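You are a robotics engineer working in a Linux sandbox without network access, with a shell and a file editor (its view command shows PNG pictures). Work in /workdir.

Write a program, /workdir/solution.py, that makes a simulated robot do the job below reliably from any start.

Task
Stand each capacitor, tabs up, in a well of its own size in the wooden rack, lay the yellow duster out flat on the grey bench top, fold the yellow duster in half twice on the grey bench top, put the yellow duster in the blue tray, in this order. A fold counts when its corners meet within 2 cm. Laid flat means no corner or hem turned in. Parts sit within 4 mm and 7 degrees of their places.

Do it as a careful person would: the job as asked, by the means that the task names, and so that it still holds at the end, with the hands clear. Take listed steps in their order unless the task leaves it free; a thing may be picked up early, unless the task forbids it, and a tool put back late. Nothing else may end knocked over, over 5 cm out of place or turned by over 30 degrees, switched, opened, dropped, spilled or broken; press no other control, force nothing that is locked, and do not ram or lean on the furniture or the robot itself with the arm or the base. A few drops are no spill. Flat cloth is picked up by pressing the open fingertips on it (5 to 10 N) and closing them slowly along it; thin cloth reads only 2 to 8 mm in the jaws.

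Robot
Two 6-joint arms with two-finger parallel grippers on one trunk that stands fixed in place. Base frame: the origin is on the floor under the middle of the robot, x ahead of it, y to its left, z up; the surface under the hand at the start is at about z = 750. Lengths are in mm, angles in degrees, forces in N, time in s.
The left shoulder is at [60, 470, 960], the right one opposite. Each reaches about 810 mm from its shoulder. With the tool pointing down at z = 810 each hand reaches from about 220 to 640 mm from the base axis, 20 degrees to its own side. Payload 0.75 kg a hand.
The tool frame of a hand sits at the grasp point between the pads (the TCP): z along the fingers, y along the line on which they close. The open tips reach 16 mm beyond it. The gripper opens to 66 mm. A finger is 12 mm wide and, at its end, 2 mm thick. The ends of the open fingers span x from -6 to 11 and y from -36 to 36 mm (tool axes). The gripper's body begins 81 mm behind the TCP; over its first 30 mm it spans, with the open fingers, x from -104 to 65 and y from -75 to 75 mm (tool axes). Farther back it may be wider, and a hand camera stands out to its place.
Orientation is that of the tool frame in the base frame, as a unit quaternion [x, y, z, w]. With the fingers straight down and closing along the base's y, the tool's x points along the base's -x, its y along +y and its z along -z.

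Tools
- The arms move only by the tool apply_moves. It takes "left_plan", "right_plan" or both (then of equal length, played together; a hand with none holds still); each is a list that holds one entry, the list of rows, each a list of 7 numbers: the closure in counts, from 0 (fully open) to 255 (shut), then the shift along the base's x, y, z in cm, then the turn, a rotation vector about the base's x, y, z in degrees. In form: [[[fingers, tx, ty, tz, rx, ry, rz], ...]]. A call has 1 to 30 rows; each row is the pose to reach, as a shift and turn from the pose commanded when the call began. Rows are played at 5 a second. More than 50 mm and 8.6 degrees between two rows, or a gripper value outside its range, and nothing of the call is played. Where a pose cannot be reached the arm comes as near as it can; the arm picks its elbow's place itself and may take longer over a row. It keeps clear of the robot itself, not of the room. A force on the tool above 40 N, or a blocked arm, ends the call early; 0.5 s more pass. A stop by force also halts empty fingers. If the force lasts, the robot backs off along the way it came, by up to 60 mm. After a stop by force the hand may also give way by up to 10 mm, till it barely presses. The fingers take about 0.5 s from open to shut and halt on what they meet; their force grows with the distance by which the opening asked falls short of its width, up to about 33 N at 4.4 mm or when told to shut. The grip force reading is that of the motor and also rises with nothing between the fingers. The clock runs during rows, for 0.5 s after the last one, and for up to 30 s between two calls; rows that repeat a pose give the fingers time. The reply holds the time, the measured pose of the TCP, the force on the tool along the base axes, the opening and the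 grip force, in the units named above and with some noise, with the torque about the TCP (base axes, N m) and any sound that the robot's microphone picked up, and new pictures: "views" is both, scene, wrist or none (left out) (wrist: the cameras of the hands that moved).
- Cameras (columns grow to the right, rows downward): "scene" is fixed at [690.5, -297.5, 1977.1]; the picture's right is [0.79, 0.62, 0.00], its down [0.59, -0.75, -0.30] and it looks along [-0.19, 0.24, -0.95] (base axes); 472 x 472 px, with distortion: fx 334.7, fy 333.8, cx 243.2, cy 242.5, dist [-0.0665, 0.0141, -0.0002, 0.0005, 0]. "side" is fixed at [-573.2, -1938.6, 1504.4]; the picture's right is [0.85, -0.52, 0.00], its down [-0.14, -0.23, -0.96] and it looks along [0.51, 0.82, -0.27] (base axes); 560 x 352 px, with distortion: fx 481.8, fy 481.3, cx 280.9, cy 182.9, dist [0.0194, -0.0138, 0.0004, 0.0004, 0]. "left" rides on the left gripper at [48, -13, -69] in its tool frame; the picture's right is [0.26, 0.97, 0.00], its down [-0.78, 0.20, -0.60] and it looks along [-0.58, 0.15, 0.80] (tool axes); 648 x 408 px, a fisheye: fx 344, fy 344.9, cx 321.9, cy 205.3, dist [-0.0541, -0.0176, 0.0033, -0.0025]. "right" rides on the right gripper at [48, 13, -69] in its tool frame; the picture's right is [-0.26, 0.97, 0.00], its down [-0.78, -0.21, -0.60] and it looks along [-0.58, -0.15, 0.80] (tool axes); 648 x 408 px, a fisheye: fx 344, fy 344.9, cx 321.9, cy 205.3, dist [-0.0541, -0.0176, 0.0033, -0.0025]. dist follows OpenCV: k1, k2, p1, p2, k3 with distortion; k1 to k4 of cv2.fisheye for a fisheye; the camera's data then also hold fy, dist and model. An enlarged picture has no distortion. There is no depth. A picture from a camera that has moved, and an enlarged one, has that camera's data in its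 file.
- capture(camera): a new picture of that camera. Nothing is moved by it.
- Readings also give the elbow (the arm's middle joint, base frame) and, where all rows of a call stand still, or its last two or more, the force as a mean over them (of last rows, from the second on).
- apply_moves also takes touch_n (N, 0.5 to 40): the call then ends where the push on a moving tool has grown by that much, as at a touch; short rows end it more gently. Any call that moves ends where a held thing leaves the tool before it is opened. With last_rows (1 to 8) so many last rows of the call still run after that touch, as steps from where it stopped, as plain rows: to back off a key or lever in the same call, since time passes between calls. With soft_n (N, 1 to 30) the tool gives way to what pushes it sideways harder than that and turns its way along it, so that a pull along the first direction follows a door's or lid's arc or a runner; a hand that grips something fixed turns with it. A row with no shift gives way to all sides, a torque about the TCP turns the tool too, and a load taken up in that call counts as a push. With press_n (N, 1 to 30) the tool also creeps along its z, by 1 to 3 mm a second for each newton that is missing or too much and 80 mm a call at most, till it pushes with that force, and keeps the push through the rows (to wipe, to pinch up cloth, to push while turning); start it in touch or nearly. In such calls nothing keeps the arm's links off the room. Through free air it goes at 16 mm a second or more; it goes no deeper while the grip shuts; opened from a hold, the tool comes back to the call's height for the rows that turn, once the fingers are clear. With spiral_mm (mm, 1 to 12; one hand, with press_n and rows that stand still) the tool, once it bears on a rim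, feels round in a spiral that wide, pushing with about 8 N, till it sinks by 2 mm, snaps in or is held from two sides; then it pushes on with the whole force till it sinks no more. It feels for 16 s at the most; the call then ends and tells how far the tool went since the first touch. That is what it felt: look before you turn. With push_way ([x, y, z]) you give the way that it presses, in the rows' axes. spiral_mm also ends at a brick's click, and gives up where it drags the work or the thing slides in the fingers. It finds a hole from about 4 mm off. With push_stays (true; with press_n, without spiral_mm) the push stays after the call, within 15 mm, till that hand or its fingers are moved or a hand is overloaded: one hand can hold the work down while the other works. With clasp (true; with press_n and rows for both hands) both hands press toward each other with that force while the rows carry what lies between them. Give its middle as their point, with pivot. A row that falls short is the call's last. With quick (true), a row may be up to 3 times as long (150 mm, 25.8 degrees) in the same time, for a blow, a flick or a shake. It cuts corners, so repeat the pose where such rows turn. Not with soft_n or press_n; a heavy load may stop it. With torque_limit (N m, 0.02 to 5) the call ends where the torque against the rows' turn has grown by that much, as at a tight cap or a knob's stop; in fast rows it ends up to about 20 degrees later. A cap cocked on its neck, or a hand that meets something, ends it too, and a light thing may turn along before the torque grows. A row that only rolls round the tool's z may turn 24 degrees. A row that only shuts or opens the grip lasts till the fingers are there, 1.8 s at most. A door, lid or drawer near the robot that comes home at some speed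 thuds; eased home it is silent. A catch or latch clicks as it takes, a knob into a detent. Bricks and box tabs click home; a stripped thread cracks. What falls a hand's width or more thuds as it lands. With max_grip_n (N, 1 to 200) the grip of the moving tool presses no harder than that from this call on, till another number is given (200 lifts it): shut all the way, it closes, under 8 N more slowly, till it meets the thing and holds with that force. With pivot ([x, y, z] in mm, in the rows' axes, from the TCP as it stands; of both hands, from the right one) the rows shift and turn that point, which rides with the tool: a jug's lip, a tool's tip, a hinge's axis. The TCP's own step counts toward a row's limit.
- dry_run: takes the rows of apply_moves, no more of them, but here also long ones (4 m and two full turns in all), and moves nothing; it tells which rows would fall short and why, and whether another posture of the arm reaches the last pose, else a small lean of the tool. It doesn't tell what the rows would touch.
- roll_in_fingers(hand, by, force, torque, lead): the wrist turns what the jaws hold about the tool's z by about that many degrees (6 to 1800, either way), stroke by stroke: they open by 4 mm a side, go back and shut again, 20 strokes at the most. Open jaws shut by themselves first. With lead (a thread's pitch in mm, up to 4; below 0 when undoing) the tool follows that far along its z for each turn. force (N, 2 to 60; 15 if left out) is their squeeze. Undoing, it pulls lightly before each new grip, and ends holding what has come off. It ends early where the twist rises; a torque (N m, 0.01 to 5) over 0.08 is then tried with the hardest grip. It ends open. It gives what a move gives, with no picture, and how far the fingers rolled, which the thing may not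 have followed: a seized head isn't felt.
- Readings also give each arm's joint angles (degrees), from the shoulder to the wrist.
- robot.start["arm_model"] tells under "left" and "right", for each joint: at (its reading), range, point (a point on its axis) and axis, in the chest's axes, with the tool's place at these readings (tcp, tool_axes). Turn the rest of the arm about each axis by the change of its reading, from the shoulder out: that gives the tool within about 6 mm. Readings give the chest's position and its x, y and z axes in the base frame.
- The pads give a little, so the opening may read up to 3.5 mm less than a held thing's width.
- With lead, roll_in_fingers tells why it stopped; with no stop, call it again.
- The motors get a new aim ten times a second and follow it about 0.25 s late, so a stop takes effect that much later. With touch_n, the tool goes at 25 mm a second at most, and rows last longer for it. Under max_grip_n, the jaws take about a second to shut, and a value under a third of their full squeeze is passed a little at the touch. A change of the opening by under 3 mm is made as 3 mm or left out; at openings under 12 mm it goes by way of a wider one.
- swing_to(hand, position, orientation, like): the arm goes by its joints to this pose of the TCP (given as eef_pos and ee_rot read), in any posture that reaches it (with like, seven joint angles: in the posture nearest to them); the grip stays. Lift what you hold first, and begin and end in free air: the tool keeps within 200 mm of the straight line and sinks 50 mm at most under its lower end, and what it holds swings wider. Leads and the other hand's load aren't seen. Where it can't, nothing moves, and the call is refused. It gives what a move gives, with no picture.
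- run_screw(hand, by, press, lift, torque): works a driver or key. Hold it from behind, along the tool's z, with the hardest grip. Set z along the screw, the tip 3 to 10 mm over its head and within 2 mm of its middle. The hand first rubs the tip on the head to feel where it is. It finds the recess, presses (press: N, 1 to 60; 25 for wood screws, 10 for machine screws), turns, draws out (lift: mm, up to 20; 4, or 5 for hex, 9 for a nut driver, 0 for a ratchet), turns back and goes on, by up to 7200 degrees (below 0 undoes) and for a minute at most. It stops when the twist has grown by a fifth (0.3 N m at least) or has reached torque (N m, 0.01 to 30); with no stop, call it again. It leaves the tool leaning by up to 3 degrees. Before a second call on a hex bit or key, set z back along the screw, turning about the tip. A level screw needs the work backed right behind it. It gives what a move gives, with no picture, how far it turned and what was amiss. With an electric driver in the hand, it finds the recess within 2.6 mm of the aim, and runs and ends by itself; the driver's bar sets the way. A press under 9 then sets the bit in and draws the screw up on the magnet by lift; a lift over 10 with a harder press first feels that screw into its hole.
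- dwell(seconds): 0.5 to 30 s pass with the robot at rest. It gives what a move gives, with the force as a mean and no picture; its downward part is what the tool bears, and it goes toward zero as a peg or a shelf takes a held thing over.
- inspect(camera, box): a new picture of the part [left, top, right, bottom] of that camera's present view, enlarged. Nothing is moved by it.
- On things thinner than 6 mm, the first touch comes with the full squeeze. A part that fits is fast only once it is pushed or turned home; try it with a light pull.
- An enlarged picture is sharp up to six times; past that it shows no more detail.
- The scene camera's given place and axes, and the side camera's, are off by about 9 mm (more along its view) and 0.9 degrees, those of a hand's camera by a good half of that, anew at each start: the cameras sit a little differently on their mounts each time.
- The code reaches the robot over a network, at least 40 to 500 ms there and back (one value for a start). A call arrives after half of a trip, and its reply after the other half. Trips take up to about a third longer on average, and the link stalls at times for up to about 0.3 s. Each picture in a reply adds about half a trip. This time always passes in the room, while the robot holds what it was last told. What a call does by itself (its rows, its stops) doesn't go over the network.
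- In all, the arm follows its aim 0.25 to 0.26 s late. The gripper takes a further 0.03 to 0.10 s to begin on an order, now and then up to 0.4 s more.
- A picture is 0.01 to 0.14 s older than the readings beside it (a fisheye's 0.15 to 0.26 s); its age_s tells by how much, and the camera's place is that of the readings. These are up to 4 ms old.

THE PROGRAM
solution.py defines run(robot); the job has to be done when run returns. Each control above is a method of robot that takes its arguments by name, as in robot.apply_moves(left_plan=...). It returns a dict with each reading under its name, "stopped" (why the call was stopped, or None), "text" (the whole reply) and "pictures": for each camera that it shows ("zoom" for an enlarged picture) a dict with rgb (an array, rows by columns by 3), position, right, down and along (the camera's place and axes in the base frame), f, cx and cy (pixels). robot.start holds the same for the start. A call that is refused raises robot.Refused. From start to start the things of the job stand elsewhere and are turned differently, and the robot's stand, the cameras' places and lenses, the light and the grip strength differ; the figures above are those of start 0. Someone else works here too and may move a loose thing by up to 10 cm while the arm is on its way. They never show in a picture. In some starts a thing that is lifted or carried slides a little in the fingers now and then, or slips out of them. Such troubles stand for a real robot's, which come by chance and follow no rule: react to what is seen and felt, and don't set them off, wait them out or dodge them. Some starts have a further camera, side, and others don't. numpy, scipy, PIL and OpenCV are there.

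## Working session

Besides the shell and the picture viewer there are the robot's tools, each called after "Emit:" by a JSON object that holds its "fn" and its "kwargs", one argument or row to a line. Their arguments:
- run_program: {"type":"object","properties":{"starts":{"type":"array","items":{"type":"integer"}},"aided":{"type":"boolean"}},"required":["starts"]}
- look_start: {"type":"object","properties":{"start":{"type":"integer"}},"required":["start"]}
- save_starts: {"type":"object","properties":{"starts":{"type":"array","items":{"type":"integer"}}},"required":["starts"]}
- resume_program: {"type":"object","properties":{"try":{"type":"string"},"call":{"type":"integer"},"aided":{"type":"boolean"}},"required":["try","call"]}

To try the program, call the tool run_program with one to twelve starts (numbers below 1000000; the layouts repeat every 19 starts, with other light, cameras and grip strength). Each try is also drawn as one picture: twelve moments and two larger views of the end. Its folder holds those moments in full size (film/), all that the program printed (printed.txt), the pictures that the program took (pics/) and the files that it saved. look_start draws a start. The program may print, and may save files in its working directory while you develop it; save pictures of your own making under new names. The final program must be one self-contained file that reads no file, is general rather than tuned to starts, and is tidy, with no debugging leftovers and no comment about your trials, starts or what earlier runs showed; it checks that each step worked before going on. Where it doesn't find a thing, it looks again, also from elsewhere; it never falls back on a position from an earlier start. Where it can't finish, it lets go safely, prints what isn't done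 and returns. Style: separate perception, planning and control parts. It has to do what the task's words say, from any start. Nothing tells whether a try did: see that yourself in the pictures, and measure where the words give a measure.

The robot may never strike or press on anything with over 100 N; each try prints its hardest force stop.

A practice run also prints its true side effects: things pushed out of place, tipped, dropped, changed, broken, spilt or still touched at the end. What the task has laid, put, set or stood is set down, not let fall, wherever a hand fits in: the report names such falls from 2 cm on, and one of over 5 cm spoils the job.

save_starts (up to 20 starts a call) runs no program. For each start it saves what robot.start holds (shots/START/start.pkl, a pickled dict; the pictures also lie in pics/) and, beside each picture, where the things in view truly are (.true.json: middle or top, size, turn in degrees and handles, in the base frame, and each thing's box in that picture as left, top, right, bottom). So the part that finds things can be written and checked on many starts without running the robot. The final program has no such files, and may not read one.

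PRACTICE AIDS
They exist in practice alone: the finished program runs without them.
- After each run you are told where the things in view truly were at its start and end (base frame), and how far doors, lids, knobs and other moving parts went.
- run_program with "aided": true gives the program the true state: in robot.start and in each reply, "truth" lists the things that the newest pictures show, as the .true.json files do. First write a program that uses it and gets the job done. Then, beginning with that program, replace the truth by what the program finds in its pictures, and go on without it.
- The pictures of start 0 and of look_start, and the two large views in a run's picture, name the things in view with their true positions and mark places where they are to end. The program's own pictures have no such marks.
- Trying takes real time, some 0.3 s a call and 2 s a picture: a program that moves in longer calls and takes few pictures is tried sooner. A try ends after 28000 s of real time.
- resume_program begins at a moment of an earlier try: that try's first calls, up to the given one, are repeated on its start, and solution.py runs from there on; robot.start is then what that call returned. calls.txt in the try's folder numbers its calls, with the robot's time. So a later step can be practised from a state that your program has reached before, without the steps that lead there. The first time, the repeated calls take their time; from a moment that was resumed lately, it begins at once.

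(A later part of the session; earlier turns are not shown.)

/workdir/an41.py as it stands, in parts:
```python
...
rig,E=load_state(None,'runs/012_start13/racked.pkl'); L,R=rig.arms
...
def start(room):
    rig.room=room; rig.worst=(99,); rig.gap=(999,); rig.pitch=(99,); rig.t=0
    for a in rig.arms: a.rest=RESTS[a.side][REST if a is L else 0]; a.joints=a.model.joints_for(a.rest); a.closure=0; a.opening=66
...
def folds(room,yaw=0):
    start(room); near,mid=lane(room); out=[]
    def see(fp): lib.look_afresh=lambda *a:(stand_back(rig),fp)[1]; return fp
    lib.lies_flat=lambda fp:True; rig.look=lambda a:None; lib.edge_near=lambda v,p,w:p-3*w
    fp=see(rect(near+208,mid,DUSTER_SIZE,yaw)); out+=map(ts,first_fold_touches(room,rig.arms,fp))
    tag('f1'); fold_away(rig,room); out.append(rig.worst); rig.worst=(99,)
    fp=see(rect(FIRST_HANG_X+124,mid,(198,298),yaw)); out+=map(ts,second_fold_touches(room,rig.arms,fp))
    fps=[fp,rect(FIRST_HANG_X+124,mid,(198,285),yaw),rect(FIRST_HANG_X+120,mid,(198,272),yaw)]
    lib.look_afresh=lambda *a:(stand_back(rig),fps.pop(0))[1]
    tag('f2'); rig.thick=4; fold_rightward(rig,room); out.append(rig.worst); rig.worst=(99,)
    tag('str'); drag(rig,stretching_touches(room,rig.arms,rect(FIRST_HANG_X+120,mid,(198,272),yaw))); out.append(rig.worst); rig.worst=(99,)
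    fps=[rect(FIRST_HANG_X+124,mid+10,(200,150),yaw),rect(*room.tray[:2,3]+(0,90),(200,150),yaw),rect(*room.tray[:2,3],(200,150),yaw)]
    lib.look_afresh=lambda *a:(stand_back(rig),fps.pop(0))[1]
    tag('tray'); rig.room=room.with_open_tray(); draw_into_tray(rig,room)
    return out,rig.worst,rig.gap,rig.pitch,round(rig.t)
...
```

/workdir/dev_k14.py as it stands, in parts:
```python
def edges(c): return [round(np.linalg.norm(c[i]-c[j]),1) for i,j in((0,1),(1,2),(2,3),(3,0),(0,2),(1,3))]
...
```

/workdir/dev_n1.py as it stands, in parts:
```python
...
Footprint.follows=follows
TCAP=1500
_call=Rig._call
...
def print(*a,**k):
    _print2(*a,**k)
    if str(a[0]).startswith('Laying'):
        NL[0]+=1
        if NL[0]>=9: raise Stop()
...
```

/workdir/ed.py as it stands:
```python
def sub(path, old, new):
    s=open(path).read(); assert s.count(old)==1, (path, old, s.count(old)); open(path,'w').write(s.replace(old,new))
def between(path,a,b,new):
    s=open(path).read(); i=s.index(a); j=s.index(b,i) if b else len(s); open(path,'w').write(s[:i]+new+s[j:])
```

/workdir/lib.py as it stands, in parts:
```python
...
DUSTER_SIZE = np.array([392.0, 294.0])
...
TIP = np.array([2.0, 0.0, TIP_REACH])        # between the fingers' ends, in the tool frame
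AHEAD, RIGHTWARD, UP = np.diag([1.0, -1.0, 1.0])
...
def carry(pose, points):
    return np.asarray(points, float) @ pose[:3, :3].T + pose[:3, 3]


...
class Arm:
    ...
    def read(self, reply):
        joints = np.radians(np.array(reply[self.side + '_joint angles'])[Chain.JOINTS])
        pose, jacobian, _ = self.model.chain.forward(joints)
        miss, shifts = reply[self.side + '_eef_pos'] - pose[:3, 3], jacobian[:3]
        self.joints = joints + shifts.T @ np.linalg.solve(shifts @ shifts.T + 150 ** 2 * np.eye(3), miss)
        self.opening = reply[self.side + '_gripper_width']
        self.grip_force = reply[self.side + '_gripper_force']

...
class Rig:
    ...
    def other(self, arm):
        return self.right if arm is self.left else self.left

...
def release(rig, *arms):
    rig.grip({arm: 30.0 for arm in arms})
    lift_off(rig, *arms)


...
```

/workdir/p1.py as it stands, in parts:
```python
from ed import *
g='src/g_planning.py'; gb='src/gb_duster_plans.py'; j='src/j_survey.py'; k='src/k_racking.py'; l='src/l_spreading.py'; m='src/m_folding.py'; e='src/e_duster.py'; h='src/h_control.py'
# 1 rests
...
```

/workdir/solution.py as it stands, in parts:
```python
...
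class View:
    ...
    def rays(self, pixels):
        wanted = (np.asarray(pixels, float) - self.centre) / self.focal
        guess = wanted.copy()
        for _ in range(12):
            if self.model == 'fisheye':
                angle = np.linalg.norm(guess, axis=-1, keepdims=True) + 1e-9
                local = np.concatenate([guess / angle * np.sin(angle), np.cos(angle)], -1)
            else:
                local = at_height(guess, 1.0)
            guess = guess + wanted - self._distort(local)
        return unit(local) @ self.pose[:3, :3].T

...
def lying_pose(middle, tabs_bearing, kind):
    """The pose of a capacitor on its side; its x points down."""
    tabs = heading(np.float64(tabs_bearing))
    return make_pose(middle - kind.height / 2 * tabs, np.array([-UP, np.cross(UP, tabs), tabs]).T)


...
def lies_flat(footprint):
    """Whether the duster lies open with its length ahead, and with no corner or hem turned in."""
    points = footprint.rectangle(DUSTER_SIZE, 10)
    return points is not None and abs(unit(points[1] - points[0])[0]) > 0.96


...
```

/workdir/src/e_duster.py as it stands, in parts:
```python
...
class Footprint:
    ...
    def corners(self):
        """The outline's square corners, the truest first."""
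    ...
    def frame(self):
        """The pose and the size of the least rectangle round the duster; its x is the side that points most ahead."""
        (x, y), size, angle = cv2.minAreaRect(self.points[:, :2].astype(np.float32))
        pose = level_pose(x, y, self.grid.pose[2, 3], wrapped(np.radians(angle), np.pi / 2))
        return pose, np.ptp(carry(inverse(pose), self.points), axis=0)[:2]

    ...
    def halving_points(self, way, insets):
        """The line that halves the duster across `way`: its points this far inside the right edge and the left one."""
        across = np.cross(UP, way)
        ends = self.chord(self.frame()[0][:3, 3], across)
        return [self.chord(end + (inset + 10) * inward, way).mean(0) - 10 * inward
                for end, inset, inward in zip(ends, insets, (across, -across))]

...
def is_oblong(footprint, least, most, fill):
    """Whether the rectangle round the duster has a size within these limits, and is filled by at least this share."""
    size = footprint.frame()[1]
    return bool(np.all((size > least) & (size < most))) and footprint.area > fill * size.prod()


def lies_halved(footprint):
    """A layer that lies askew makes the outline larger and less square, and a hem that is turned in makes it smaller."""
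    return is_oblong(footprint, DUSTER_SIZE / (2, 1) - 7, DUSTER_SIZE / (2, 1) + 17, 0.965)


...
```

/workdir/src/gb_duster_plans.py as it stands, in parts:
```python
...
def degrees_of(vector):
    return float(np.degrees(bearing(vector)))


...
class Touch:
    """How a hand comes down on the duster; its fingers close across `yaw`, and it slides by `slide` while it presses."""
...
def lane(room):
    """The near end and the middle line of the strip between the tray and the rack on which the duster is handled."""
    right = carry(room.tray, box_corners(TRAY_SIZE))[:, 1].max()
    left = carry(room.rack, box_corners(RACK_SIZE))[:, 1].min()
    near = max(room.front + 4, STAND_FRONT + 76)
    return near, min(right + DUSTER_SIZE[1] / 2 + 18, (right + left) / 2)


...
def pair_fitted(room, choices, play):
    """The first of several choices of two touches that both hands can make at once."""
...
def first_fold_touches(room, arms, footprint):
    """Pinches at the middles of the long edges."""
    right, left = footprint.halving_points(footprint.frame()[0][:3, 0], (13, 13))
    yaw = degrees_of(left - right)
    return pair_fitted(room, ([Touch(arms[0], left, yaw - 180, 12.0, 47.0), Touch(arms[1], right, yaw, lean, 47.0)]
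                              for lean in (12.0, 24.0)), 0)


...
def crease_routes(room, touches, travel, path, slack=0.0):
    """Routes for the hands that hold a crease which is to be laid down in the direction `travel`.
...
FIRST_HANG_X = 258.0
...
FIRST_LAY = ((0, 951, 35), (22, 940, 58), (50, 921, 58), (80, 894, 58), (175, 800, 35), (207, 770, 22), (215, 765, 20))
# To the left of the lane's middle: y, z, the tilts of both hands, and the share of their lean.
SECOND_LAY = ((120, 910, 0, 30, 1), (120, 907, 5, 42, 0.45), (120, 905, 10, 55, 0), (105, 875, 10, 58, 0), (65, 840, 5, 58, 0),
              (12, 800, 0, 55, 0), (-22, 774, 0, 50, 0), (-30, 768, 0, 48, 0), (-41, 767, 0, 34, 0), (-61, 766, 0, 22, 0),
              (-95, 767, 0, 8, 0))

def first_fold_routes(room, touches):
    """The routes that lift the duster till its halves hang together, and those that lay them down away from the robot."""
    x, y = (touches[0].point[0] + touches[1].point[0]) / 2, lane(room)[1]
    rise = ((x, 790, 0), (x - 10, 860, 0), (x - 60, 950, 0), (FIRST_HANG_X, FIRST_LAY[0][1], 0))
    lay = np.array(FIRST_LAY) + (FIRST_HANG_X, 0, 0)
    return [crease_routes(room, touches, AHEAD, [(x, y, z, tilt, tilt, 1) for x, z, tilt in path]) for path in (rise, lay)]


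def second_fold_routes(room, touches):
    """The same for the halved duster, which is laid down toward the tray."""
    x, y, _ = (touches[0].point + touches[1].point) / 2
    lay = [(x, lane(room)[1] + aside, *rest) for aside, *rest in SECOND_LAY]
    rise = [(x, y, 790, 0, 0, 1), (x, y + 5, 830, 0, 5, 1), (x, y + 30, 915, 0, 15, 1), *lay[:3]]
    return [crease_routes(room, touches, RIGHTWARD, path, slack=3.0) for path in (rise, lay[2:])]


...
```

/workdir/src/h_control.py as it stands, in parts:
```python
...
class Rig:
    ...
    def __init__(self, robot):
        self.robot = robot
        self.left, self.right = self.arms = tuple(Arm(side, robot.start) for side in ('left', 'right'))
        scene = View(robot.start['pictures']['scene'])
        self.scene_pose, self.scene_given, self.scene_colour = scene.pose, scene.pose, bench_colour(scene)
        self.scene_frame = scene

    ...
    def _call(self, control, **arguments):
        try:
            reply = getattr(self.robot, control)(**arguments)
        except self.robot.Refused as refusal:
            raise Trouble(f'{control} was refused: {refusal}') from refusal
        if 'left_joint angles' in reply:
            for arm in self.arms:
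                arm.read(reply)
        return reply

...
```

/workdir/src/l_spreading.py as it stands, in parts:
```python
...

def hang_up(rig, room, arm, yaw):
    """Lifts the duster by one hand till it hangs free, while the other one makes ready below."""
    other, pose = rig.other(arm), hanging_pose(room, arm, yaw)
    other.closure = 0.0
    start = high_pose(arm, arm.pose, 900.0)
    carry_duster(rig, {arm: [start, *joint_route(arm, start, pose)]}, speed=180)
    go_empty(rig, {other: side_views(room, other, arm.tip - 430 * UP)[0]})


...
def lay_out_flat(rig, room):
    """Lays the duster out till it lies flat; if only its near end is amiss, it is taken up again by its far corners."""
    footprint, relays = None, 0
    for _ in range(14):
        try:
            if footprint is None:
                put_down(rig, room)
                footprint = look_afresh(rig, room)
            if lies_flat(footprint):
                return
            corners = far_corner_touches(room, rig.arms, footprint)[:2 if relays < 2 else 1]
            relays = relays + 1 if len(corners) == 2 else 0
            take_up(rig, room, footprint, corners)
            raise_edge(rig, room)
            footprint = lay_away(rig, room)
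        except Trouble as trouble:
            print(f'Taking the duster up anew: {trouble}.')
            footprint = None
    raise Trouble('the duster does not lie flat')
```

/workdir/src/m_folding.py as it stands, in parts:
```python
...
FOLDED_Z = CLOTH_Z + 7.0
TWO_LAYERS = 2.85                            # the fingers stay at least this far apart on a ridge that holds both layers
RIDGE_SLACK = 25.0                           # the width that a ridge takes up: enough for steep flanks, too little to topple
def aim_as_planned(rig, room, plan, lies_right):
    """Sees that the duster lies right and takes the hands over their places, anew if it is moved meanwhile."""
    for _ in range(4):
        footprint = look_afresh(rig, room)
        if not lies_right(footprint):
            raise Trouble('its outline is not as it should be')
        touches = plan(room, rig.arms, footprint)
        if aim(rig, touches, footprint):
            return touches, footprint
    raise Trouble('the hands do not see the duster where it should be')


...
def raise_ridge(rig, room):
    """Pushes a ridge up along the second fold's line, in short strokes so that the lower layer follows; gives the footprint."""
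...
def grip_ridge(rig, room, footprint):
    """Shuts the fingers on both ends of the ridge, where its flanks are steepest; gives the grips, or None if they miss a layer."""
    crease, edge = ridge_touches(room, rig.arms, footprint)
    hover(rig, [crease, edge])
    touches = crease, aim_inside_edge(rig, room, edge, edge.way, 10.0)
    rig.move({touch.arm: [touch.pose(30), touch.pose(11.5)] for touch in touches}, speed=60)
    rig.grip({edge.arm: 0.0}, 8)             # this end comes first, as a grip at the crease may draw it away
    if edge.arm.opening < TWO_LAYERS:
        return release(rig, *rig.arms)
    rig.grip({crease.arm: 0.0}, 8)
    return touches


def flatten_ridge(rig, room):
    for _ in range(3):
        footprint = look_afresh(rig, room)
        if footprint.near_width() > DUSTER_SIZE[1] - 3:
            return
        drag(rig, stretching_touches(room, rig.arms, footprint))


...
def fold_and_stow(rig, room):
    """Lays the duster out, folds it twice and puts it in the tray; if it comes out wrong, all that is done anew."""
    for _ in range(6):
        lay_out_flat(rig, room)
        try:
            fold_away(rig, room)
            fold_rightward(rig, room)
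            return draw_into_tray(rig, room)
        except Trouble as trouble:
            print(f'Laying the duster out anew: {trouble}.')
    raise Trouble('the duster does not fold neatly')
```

```bash
cd /workdir; cat > an107.py <<'E'
import re,glob,numpy as np,sys
num=lambda s:np.array([float(x) for x in re.findall(r'-?\d+\.?\d*',s)])
rows=[]
for f in sorted(glob.glob('runs/1[02][0-9]_start*/log.txt')):
    Ls=open(f).read().split('\n')
    for i,l in enumerate(Ls):
        if not re.match(r'STATE \d+_fold_away',l): continue
        x=next((x for x in Ls[i:] if 'look_at_duster' in x and 'truth' in x),None)
        if x is None: continue
        T=num(x.split('truth')[1].split('spread')[0]).reshape(4,3); T=T[np.argsort(T[:,1])]
        a=float(re.search(r'area (\S+)',x).group(1)); fr=num(re.search(r'frame (\[.*?\])',x).group(1))
        rows.append((fr[1],f.split('/')[1],re.search(r'call (\d+)',l).group(1),fr,round(a*1e3/fr.prod(),3),a,round(np.linalg.norm(T[0]-T[1])),round(np.linalg.norm(T[2]-T[3])),x.split(']',1)[1].split('truth')[0]))
for r in sorted(rows,key=lambda r:r[0]): print(*r[1:])
E
python3 an107.py
```

```text
103_start16 410 [198. 297.] 0.974 57.3 4 8  [292, 190]/0.93/2 [297, -106]/0.89/5 [488, -108]/0.85/2 [489, 188]/0.85/1 
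122_start53 411 [202. 298.] 0.99 59.6 2 5  [296, 180]/0.82/0 [295, -118]/0.77/1 [494, 177]/0.77/0 [493, -117]/0.72/2 
103_start14 374 [201. 299.] 0.973 58.5 3 9  [290, 185]/0.94/2 [491, 181]/0.92/1 [294, -113]/0.87/1 [486, -113]/0.86/2 
121_start32 515 [200. 299.] 0.978 58.5 6 6  [492, 180]/0.95/1 [292, -115]/0.93/2 [294, 182]/0.90/1 [487, -116]/0.78/2 
122_start42 358 [199. 299.] 0.988 58.8 4 5  [297, -115]/0.95/2 [494, -116]/0.95/1 [494, 182]/0.88/2 [302, 183]/0.87/2 
103_start5 397 [194. 300.] 0.988 57.5 8 8  [297, 184]/0.94/2 [299, -115]/0.90/3 [486, 185]/0.76/3 [491, -116]/0.64/3 
122_start24 416 [200. 300.] 0.978 58.7 4 5  [298, -125]/0.95/0 [496, -122]/0.94/2 [295, 171]/0.92/2 [487, 172]/0.72/1 
122_start28 593 [199. 300.] 0.992 59.2 33 35  [491, -117]/0.94/1 [492, 178]/0.90/1 [297, -117]/0.87/2 [296, 178]/0.77/1 
122_start49 332 [200. 300.] 0.985 59.1 6 2  [297, -117]/0.87/2 [495, -112]/0.87/1 [494, 181]/0.85/1 [300, 181]/0.81/1 
121_start29 328 [199. 301.] 0.983 58.9 5 3  [295, -120]/0.90/2 [295, 179]/0.89/1 [495, -114]/0.88/2 [487, 180]/0.75/3 
122_start22 528 [199. 301.] 0.988 59.2 6 9  [291, -107]/0.95/1 [488, 189]/0.91/0 [490, -106]/0.89/2 [295, 194]/0.81/4 
121_start20 499 [203. 302.] 0.984 60.3 7 10  [495, 175]/0.89/1 [289, -117]/0.88/2 [488, -122]/0.86/1 [297, 183]/0.76/3 
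122_start33 381 [196. 302.] 0.975 57.7 6 4  [292, -115]/0.91/1 [297, 180]/0.82/1 [488, 181]/0.80/1 [485, -114]/0.80/1 
103_start10 360 [202. 303.] 0.982 60.1 9 5  [291, -117]/0.93/3 [489, -114]/0.85/1 [493, 180]/0.82/1 [295, 183]/0.72/2 
121_start35 420 [200. 303.] 0.982 59.5 9 9  [499, -105]/0.93/0 [303, -117]/0.90/4 [487, 188]/0.83/1 [293, 179]/0.70/1 
122_start25 780 [198. 303.] 0.973 58.4 28 21  [491, -117]/0.91/1 [495, 177]/0.74/0 [303, 188]/0.39/4 
121_start27 409 [200. 304.] 0.972 59.1 12 13  [510, 178]/0.92/1 [289, -94]/0.63/1 [481, -114]/0.61/1 
121_start31 412 [200. 304.] 0.972 59.1 6 8  [296, -122]/0.95/2 [495, -120]/0.86/2 [485, 177]/0.58/2 [303, 183]/0.44/3 
122_start55 735 [196. 304.] 0.98 58.4 12 27  [290, -112]/0.94/4 [486, -111]/0.84/2 [487, 185]/0.59/2 
122_start22 352 [199. 306.] 0.967 58.9 17 15  [310, -118]/0.88/1 [487, 189]/0.83/1 [502, -103]/0.83/1 
122_start22 688 [200. 307.] 0.971 59.6 12 19  [293, -105]/0.94/2 [491, -105]/0.94/2 [490, 191]/0.73/0 
122_start25 362 [199. 307.] 0.956 58.4 14 15  [484, -113]/0.79/1 [497, 173]/0.55/0 
121_start23 427 [199. 308.] 0.948 58.1 12 22  [315, 192]/0.82/1 [497, -116]/0.75/3 [300, -114]/0.48/0 [496, 177]/0.39/0 
122_start38 580 [199. 308.] 0.959 58.8 16 14  [492, -110]/0.92/2 [504, 187]/0.51/2 
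121_start30 311 [201. 309.] 0.974 60.5 10 12  [492, 176]/0.82/0 [500, -116]/0.74/1 [306, -134]/0.73/3 
122_start55 570 [200. 311.] 0.95 59.1 16 19  [501, 178]/0.74/1 [482, -112]/0.69/2 [311, 198]/0.64/1 
122_start25 588 [197. 316.] 0.948 59.0 24 29  [314, -132]/0.85/1 [497, -112]/0.78/0 [488, 175]/0.57/1 
```

```bash
cd /workdir; cp -r src src_batchB; cat > e2.py <<'E'
from ed import *
g='src/gb_duster_plans.py'
sub(g,'''    """Pinches at the middles of the long edges."""
    right, left = footprint.halving_points(footprint.frame()[0][:3, 0], (13, 13))
    yaw = degrees_of(left - right)
    return pair_fitted(room, ([Touch(arms[0], left, yaw - 180, 12.0, 47.0), Touch(arms[1], right, yaw, lean, 47.0)]''',
'''    """Pinches at the middles of the long edges; wider ones would take up more of one half than of the other."""
    right, left = footprint.halving_points(footprint.frame()[0][:3, 0], (13, 13))
    yaw = degrees_of(left - right)
    return pair_fitted(room, ([Touch(arms[0], left, yaw - 180, 12.0, 38.0), Touch(arms[1], right, yaw, lean, 38.0)]''')
sub(g,'''    return near, min(right + DUSTER_SIZE[1] / 2 + 18, (right + left) / 2)
''','''    leeway = max(0.0, (left - right - DUSTER_SIZE[1]) / 2 - 18)
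    return near, np.clip(30.0, (right + left) / 2 - leeway, (right + left) / 2 + leeway)
''')
sub(g,'''SECOND_LAY = ((120, 910, 0, 30, 1), (120, 907, 5, 42, 0.45), (120, 905, 10, 55, 0), (105, 875, 10, 58, 0), (65, 840, 5, 58, 0),
              (12, 800, 0, 55, 0), (-22, 774, 0, 50, 0), (-30, 768, 0, 48, 0), (-41, 767, 0, 34, 0), (-61, 766, 0, 22, 0),
              (-95, 767, 0, 8, 0))''','''SECOND_LAY = ((125, 910, 0, 30, 1), (135, 907, 5, 42, 0.45), (138, 905, 10, 55, 0), (130, 895, 10, 58, 0), (95, 876, 10, 58, 0),
              (60, 842, 5, 58, 0), (10, 800, 0, 55, 0), (-22, 774, 0, 50, 0), (-30, 768, 0, 48, 0), (-41, 767, 0, 34, 0),
              (-61, 766, 0, 22, 0), (-95, 767, 0, 8, 0))''')
between(g,'''    rise = ((x, 790, 0), (x - 10, 860, 0)''','''def second_fold_routes''','''    rise = ((x, 790, 0), (x - 10, 860, 0), (x - 60, 950, 0), (FIRST_HANG_X, FIRST_LAY[0][1], 0))
    lay = np.array(FIRST_LAY) + (FIRST_HANG_X, 0, 0)
    for last_lean in (1.0, 0.5, 0.0, -0.5):  # a hand that leans less finds room beside the rack
        routes = [crease_routes(room, touches, AHEAD, [(x, y, z, tilt, tilt, np.interp(z, (800, 890), (last_lean, 1)))
                                                       for x, z, tilt in path]) for path in (rise, lay)]
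        if all(carry(route[-1], TIP)[2] < lay[-1, 1] + 6 for route in routes[1].values()):
            break
    return routes


''')
e='src/e_duster.py'
sub(e,'''    """A layer that lies askew makes the outline larger and less square, and a hem that is turned in makes it smaller."""
    return is_oblong(footprint, DUSTER_SIZE / (2, 1) - 7, DUSTER_SIZE / (2, 1) + 17, 0.965)''',
'''    """A layer that lies askew makes the outline larger and breaks its corners, and a hem that is turned in makes it smaller."""
    return is_oblong(footprint, DUSTER_SIZE / (2, 1) - 7, DUSTER_SIZE / (2, 1) + 14, 0.965) and len(footprint.corners()) >= 4''')
m='src/m_folding.py'
sub(m,'''    for _ in range(4):
        touches = grip_ridge(rig, room, raise_ridge(rig, room))
        if touches is not None:''','''    for again in range(3):
        if again:
            flatten_ridge(rig, room)
        touches = grip_ridge(rig, room, raise_ridge(rig, room))
        if touches is not None:''')
sub(m,'''            return release(rig, *rig.arms)
        flatten_ridge(rig, room)
''','''            return release(rig, *rig.arms)
''')
sub(m,'''    if edge.arm.opening < TWO_LAYERS:''','''    if not TWO_LAYERS[0] < edge.arm.opening < TWO_LAYERS[1]:''')
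sub(m,'''TWO_LAYERS = 2.85                            # the fingers stay at least this far apart on a ridge that holds both layers''',
'''TWO_LAYERS = (2.85, 9.0)                     # how far apart the fingers stay on a ridge that holds both layers''')
E
cat ed.py; python3 e2.py; grep -n "def first_fold_routes" -A24 src/gb_duster_plans.py; grep -h "# shut" runs/12[12]*/log.txt | awk '{print $(NF-2),$(NF-1)}' | awk '$1>20{print $2}' | sort -n | tr '\n' ' '
```

```text
def sub(path, old, new):
    s=open(path).read(); assert s.count(old)==1, (path, old, s.count(old)); open(path,'w').write(s.replace(old,new))
def between(path,a,b,new):
    s=open(path).read(); i=s.index(a); j=s.index(b,i) if b else len(s); open(path,'w').write(s[:i]+new+s[j:])
392:def first_fold_routes(room, touches):
393-    """The routes that lift the duster till its halves hang together, and those that lay them down away from the robot."""
394-    x, y = (touches[0].point[0] + touches[1].point[0]) / 2, lane(room)[1]
395-    rise = ((x, 790, 0), (x - 10, 860, 0), (x - 60, 950, 0), (FIRST_HANG_X, FIRST_LAY[0][1], 0))
396-    lay = np.array(FIRST_LAY) + (FIRST_HANG_X, 0, 0)
397-    for last_lean in (1.0, 0.5, 0.0, -0.5):  # a hand that leans less finds room beside the rack
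398-        routes = [crease_routes(room, touches, AHEAD, [(x, y, z, tilt, tilt, np.interp(z, (800, 890), (last_lean, 1)))
399-                                                       for x, z, tilt in path]) for path in (rise, lay)]
400-        if all(carry(route[-1], TIP)[2] < lay[-1, 1] + 6 for route in routes[1].values()):
401-            break
402-    return routes
403-
404-
405-def second_fold_routes(room, touches):
406-    """The same for the halved duster, which is laid down toward the tray."""
407-    x, y, _ = (touches[0].point + touches[1].point) / 2
408-    lay = [(x, lane(room)[1] + aside, *rest) for aside, *rest in SECOND_LAY]
409-    rise = [(x, y, 790, 0, 0, 1), (x, y + 5, 830, 0, 5, 1), (x, y + 30, 915, 0, 15, 1), *lay[:3]]
410-    return [crease_routes(room, touches, RIGHTWARD, path, slack=3.0) for path in (rise, lay[2:])]
411-
412-
413-def crease_touch(room, arm, footprint):
414-    """A grip astride the middle of the folded duster's right edge, tilted so that the outer finger slides on the bench."""
415-    pose, _ = footprint.frame()
416-    point = footprint.chord(pose[:3, 3], pose[:3, 1])[0]
2.0 2.1 2.2 2.4 2.8 2.8 3.1 3.2 3.2 3.4 3.5 3.6 3.6 4.0 4.1 4.3 4.5 4.8 5.5 13.0 
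```

```bash
cd /workdir; cat > e3.py <<'E'
from ed import *
h='src/h_control.py'
sub(h,'''        self.robot = robot
''','''        self.robot, self.time = robot, robot.start['t']
''')
sub(h,'''        if 'left_joint angles' in reply:
''','''        self.time = reply.get('t', self.time)
        if 'left_joint angles' in reply:
''')
l='src/l_spreading.py'
sub(l,'''            if lies_flat(footprint):
                return
''','''            if lies_flat(footprint):
                return
            if rig.time > PATIENCE:
                break
''')
sub(l,'''def hang_up(rig, room, arm, yaw):''','''PATIENCE = 3000.0                            # in s: after this time the duster is not taken up again


def hang_up(rig, room, arm, yaw):''')
sub('src/m_folding.py','''    for _ in range(6):
        lay_out_flat''','''    for _ in range(12):
        lay_out_flat''')
E
python3 e3.py; python3 build.py lib; python3 an41.py f all 2>&1 | cut -c1-420 | sed -E 's/np.float64//g; s/array//g' | awk '{print substr($0,1,4), substr($0,index($0,"f1")-8)}' | cut -c1-330; sed -i 's/^TCAP=1500/TCAP=1100/' dev_n1.py; python3 build.py dev_m0.py dev_n1.py; python3 undef.py solution.py
```

```text
Trac Traceback (most recent call last):
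  Fi   File "/workdir/an41.py", line 105, in <module>
         try: print(s,*folds(rooms[s]))
                       ~~~~~^^^^^^^^^^
  Fi   File "/workdir/an41.py", line 90, in folds
         tag('f2'); rig.thick=4; fold_rightward(rig,room); out.append(rig.worst); rig.worst=(99,)
                                 ~~~~~~~~~~~~~~^^^^^^^^^^
  Fi   File "/workdir/lib.py", line 3169, in fold_rightward
         touches = grip_ridge(rig, room, raise_ridge(rig, room))
                                         ~~~~~~~~~~~^^^^^^^^^^^
  Fi   File "/workdir/lib.py", line 3124, in raise_ridge
         touches, footprint = aim_as_planned(rig, room, second_fold_touches, lies_halved)
                              ~~~~~~~~~~~~~~^^^^^^^^^^^^^^^^^^^^^^^^^^^^^^^^^^^^^^^^^^^^^
  Fi   File "/workdir/lib.py", line 3099, in aim_as_planned
         if not lies_right(footprint):
                ~~~~~~~~~~^^^^^^^^^^^
  Fi   File "/workdir/lib.py", line 1179, in lies_halved
         return is_oblong(footprint, DUSTER_SIZE / (2, 1) - 7, DUSTER_SIZE / (2, 1) + 14, 0.965) and len(footprint.corners()) >= 4
                                                                                                         ~~~~~~~~~~~~~~~~~^^
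  Fi   File "/workdir/lib.py", line 1034, in corners
         for line in self.outlines:
                     ^^^^^^^^^^^^^
Attr AttributeError: 'Footprint' object has no attribute 'outlines'
undefined {}
unused ['begin', '_U', 'run', 'P']
unused methods [('_P', 'reducer_override')]
long lines 11 lines 3441
```

```bash
cd /workdir; sed -i 's/    lib.lies_flat=lambda fp:True;/    lib.lies_flat=lib.lies_halved=lambda fp:True;/' an41.py; python3 an41.py f all 2>&1 | sed -E 's/np.float64//g; s/array//g; s/\(.[lr]., \(\[[^]]*\]\), -?[0-9]+, -?[0-9]+\),? ?//g; s/ +/ /g' | cut -c1-300
```

```text
0 [(5, 'f1', 'left', ([ 462., 158., 756.])), (9, 'f2', 'right', ([302., -9., 767.])), (13, 'str', 'right', ([353., -94., 761.]))] (12, 'tray', 'right', ([ 450., -312., 773.])) (8, 'str') (9, 'f2', 'right') 140
1 [(5, 'f1', 'left', ([ 463., 163., 771.])), (9, 'f2', 'right', ([302., -9., 767.])), (13, 'str', 'right', ([353., -94., 761.]))] (12, 'tray', 'right', ([ 450., -312., 773.])) (8, 'str') (9, 'f2', 'right') 140
2 [(15, 'f1', 'right', ([462., -98., 756.])), (6, 'f2', 'right', ([302., -9., 767.])), (13, 'str', 'right', ([353., -94., 761.]))] (12, 'tray', 'right', ([ 400., -312., 773.])) (8, 'str') (9, 'f2', 'right') 140
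3 [(15, 'f1', 'right', ([462., -98., 756.])), (9, 'f2', 'right', ([302., -9., 767.])), (13, 'str', 'right', ([353., -94., 761.]))] (12, 'tray', 'right', ([ 450., -312., 773.])) (8, 'str') (9, 'f2', 'right') 140
4 [(15, 'f1', 'right', ([462., -98., 756.])), (9, 'f2', 'right', ([302., -9., 767.])), (13, 'str', 'right', ([353., -94., 761.]))] (12, 'tray', 'right', ([ 450., -312., 773.])) (8, 'str') (9, 'f2', 'right') 140
5 [(10, 'f1', 'left', ([ 473., 153., 765.])), (7, 'f2', 'right', ([302., -14., 767.])), (9, 'str', 'right', ([353., -99., 761.]))] (12, 'tray', 'right', ([ 450., -312., 773.])) (10, 'str') (9, 'f2', 'right') 140
6 [(15, 'f1', 'right', ([462., -98., 756.])), (9, 'f2', 'right', ([302., -9., 767.])), (13, 'str', 'right', ([353., -94., 761.]))] (12, 'tray', 'right', ([ 450., -312., 773.])) (8, 'str') (9, 'f2', 'right') 140
7 [(15, 'f1', 'right', ([462., -98., 756.])), (9, 'f2', 'right', ([302., -9., 767.])), (13, 'str', 'right', ([353., -94., 761.]))] (12, 'tray', 'right', ([ 450., -312., 773.])) (8, 'str') (9, 'f2', 'right') 140
8 [(5, 'f1', 'left', ([ 474., 158., 772.])), (6, 'f2', 'right', ([302., -9., 767.])), (13, 'str', 'right', ([353., -94., 761.]))] (12, 'tray', 'right', ([ 400., -312., 773.])) (8, 'str') (9, 'f2', 'right') 140
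9 [(15, 'f1', 'right', ([462., -98., 756.])), (9, 'f2', 'right', ([302., -9., 767.])), (13, 'str', 'right', ([353., -94., 761.]))] (12, 'tray', 'right', ([ 450., -312., 773.])) (8, 'str') (9, 'f2', 'right') 140
10 [(15, 'f1', 'right', ([462., -98., 756.])), (6, 'f2', 'right', ([302., -9., 767.])), (13, 'str', 'right', ([353., -94., 761.]))] (12, 'tray', 'right', ([ 400., -312., 773.])) (8, 'str') (9, 'f2', 'right') 140
11 [(15, 'f1', 'right', ([462., -98., 756.])), (6, 'f2', 'right', ([302., -9., 767.])), (13, 'str', 'right', ([353., -94., 761.]))] (12, 'tray', 'right', ([ 400., -312., 773.])) (8, 'str') (9, 'f2', 'right') 140
12 [(12, 'f1', 'left', ([ 462., 158., 756.])), (9, 'f2', 'right', ([302., -9., 767.])), (13, 'str', 'right', ([353., -94., 761.]))] (12, 'tray', 'right', ([ 450., -312., 773.])) (8, 'str') (9, 'f2', 'right') 140
13 [(15, 'f1', 'right', ([462., -98., 756.])), (9, 'f2', 'right', ([302., -9., 767.])), (13, 'str', 'right', ([353., -94., 761.]))] (12, 'tray', 'right', ([ 450., -312., 773.])) (8, 'str') (9, 'f2', 'right') 140
14 [(11, 'f1', 'right', ([ 462., -103., 756.])), (7, 'f2', 'right', ([302., -13., 767.])), (10, 'str', 'right', ([353., -98., 761.]))] (12, 'tray', 'right', ([ 450., -312., 773.])) (9, 'str') (9, 'f2', 'right') 140
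15 [(15, 'f1', 'right', ([462., -98., 756.])), (9, 'f2', 'right', ([302., -9., 767.])), (13, 'str', 'right', ([353., -94., 761.]))] (12, 'tray', 'right', ([ 450., -312., 773.])) (8, 'str') (9, 'f2', 'right') 140
16 [(11, 'f1', 'left', ([ 473., 158., 765.])), (6, 'f2', 'right', ([302., -9., 767.])), (13, 'str', 'right', ([353., -94., 761.]))] (12, 'tray', 'right', ([ 400., -312., 773.])) (8, 'str') (9, 'f2', 'right') 140
17 [(7, 'f1', 'left', ([ 473., 158., 765.])), (6, 'f2', 'right', ([302., -9., 767.])), (13, 'str', 'right', ([353., -94., 761.]))] (12, 'tray', 'right', ([ 400., -312., 773.])) (8, 'str') (9, 'f2', 'right') 140
18 [(15, 'f1', 'right', ([462., -98., 756.])), (6, 'f2', 'right', ([302., -9., 767.])), (13, 'str', 'right', ([353., -94., 761.]))] (12, 'tray', 'right', ([ 400., -312., 773.])) (8, 'str') (9, 'f2', 'right') 140
```

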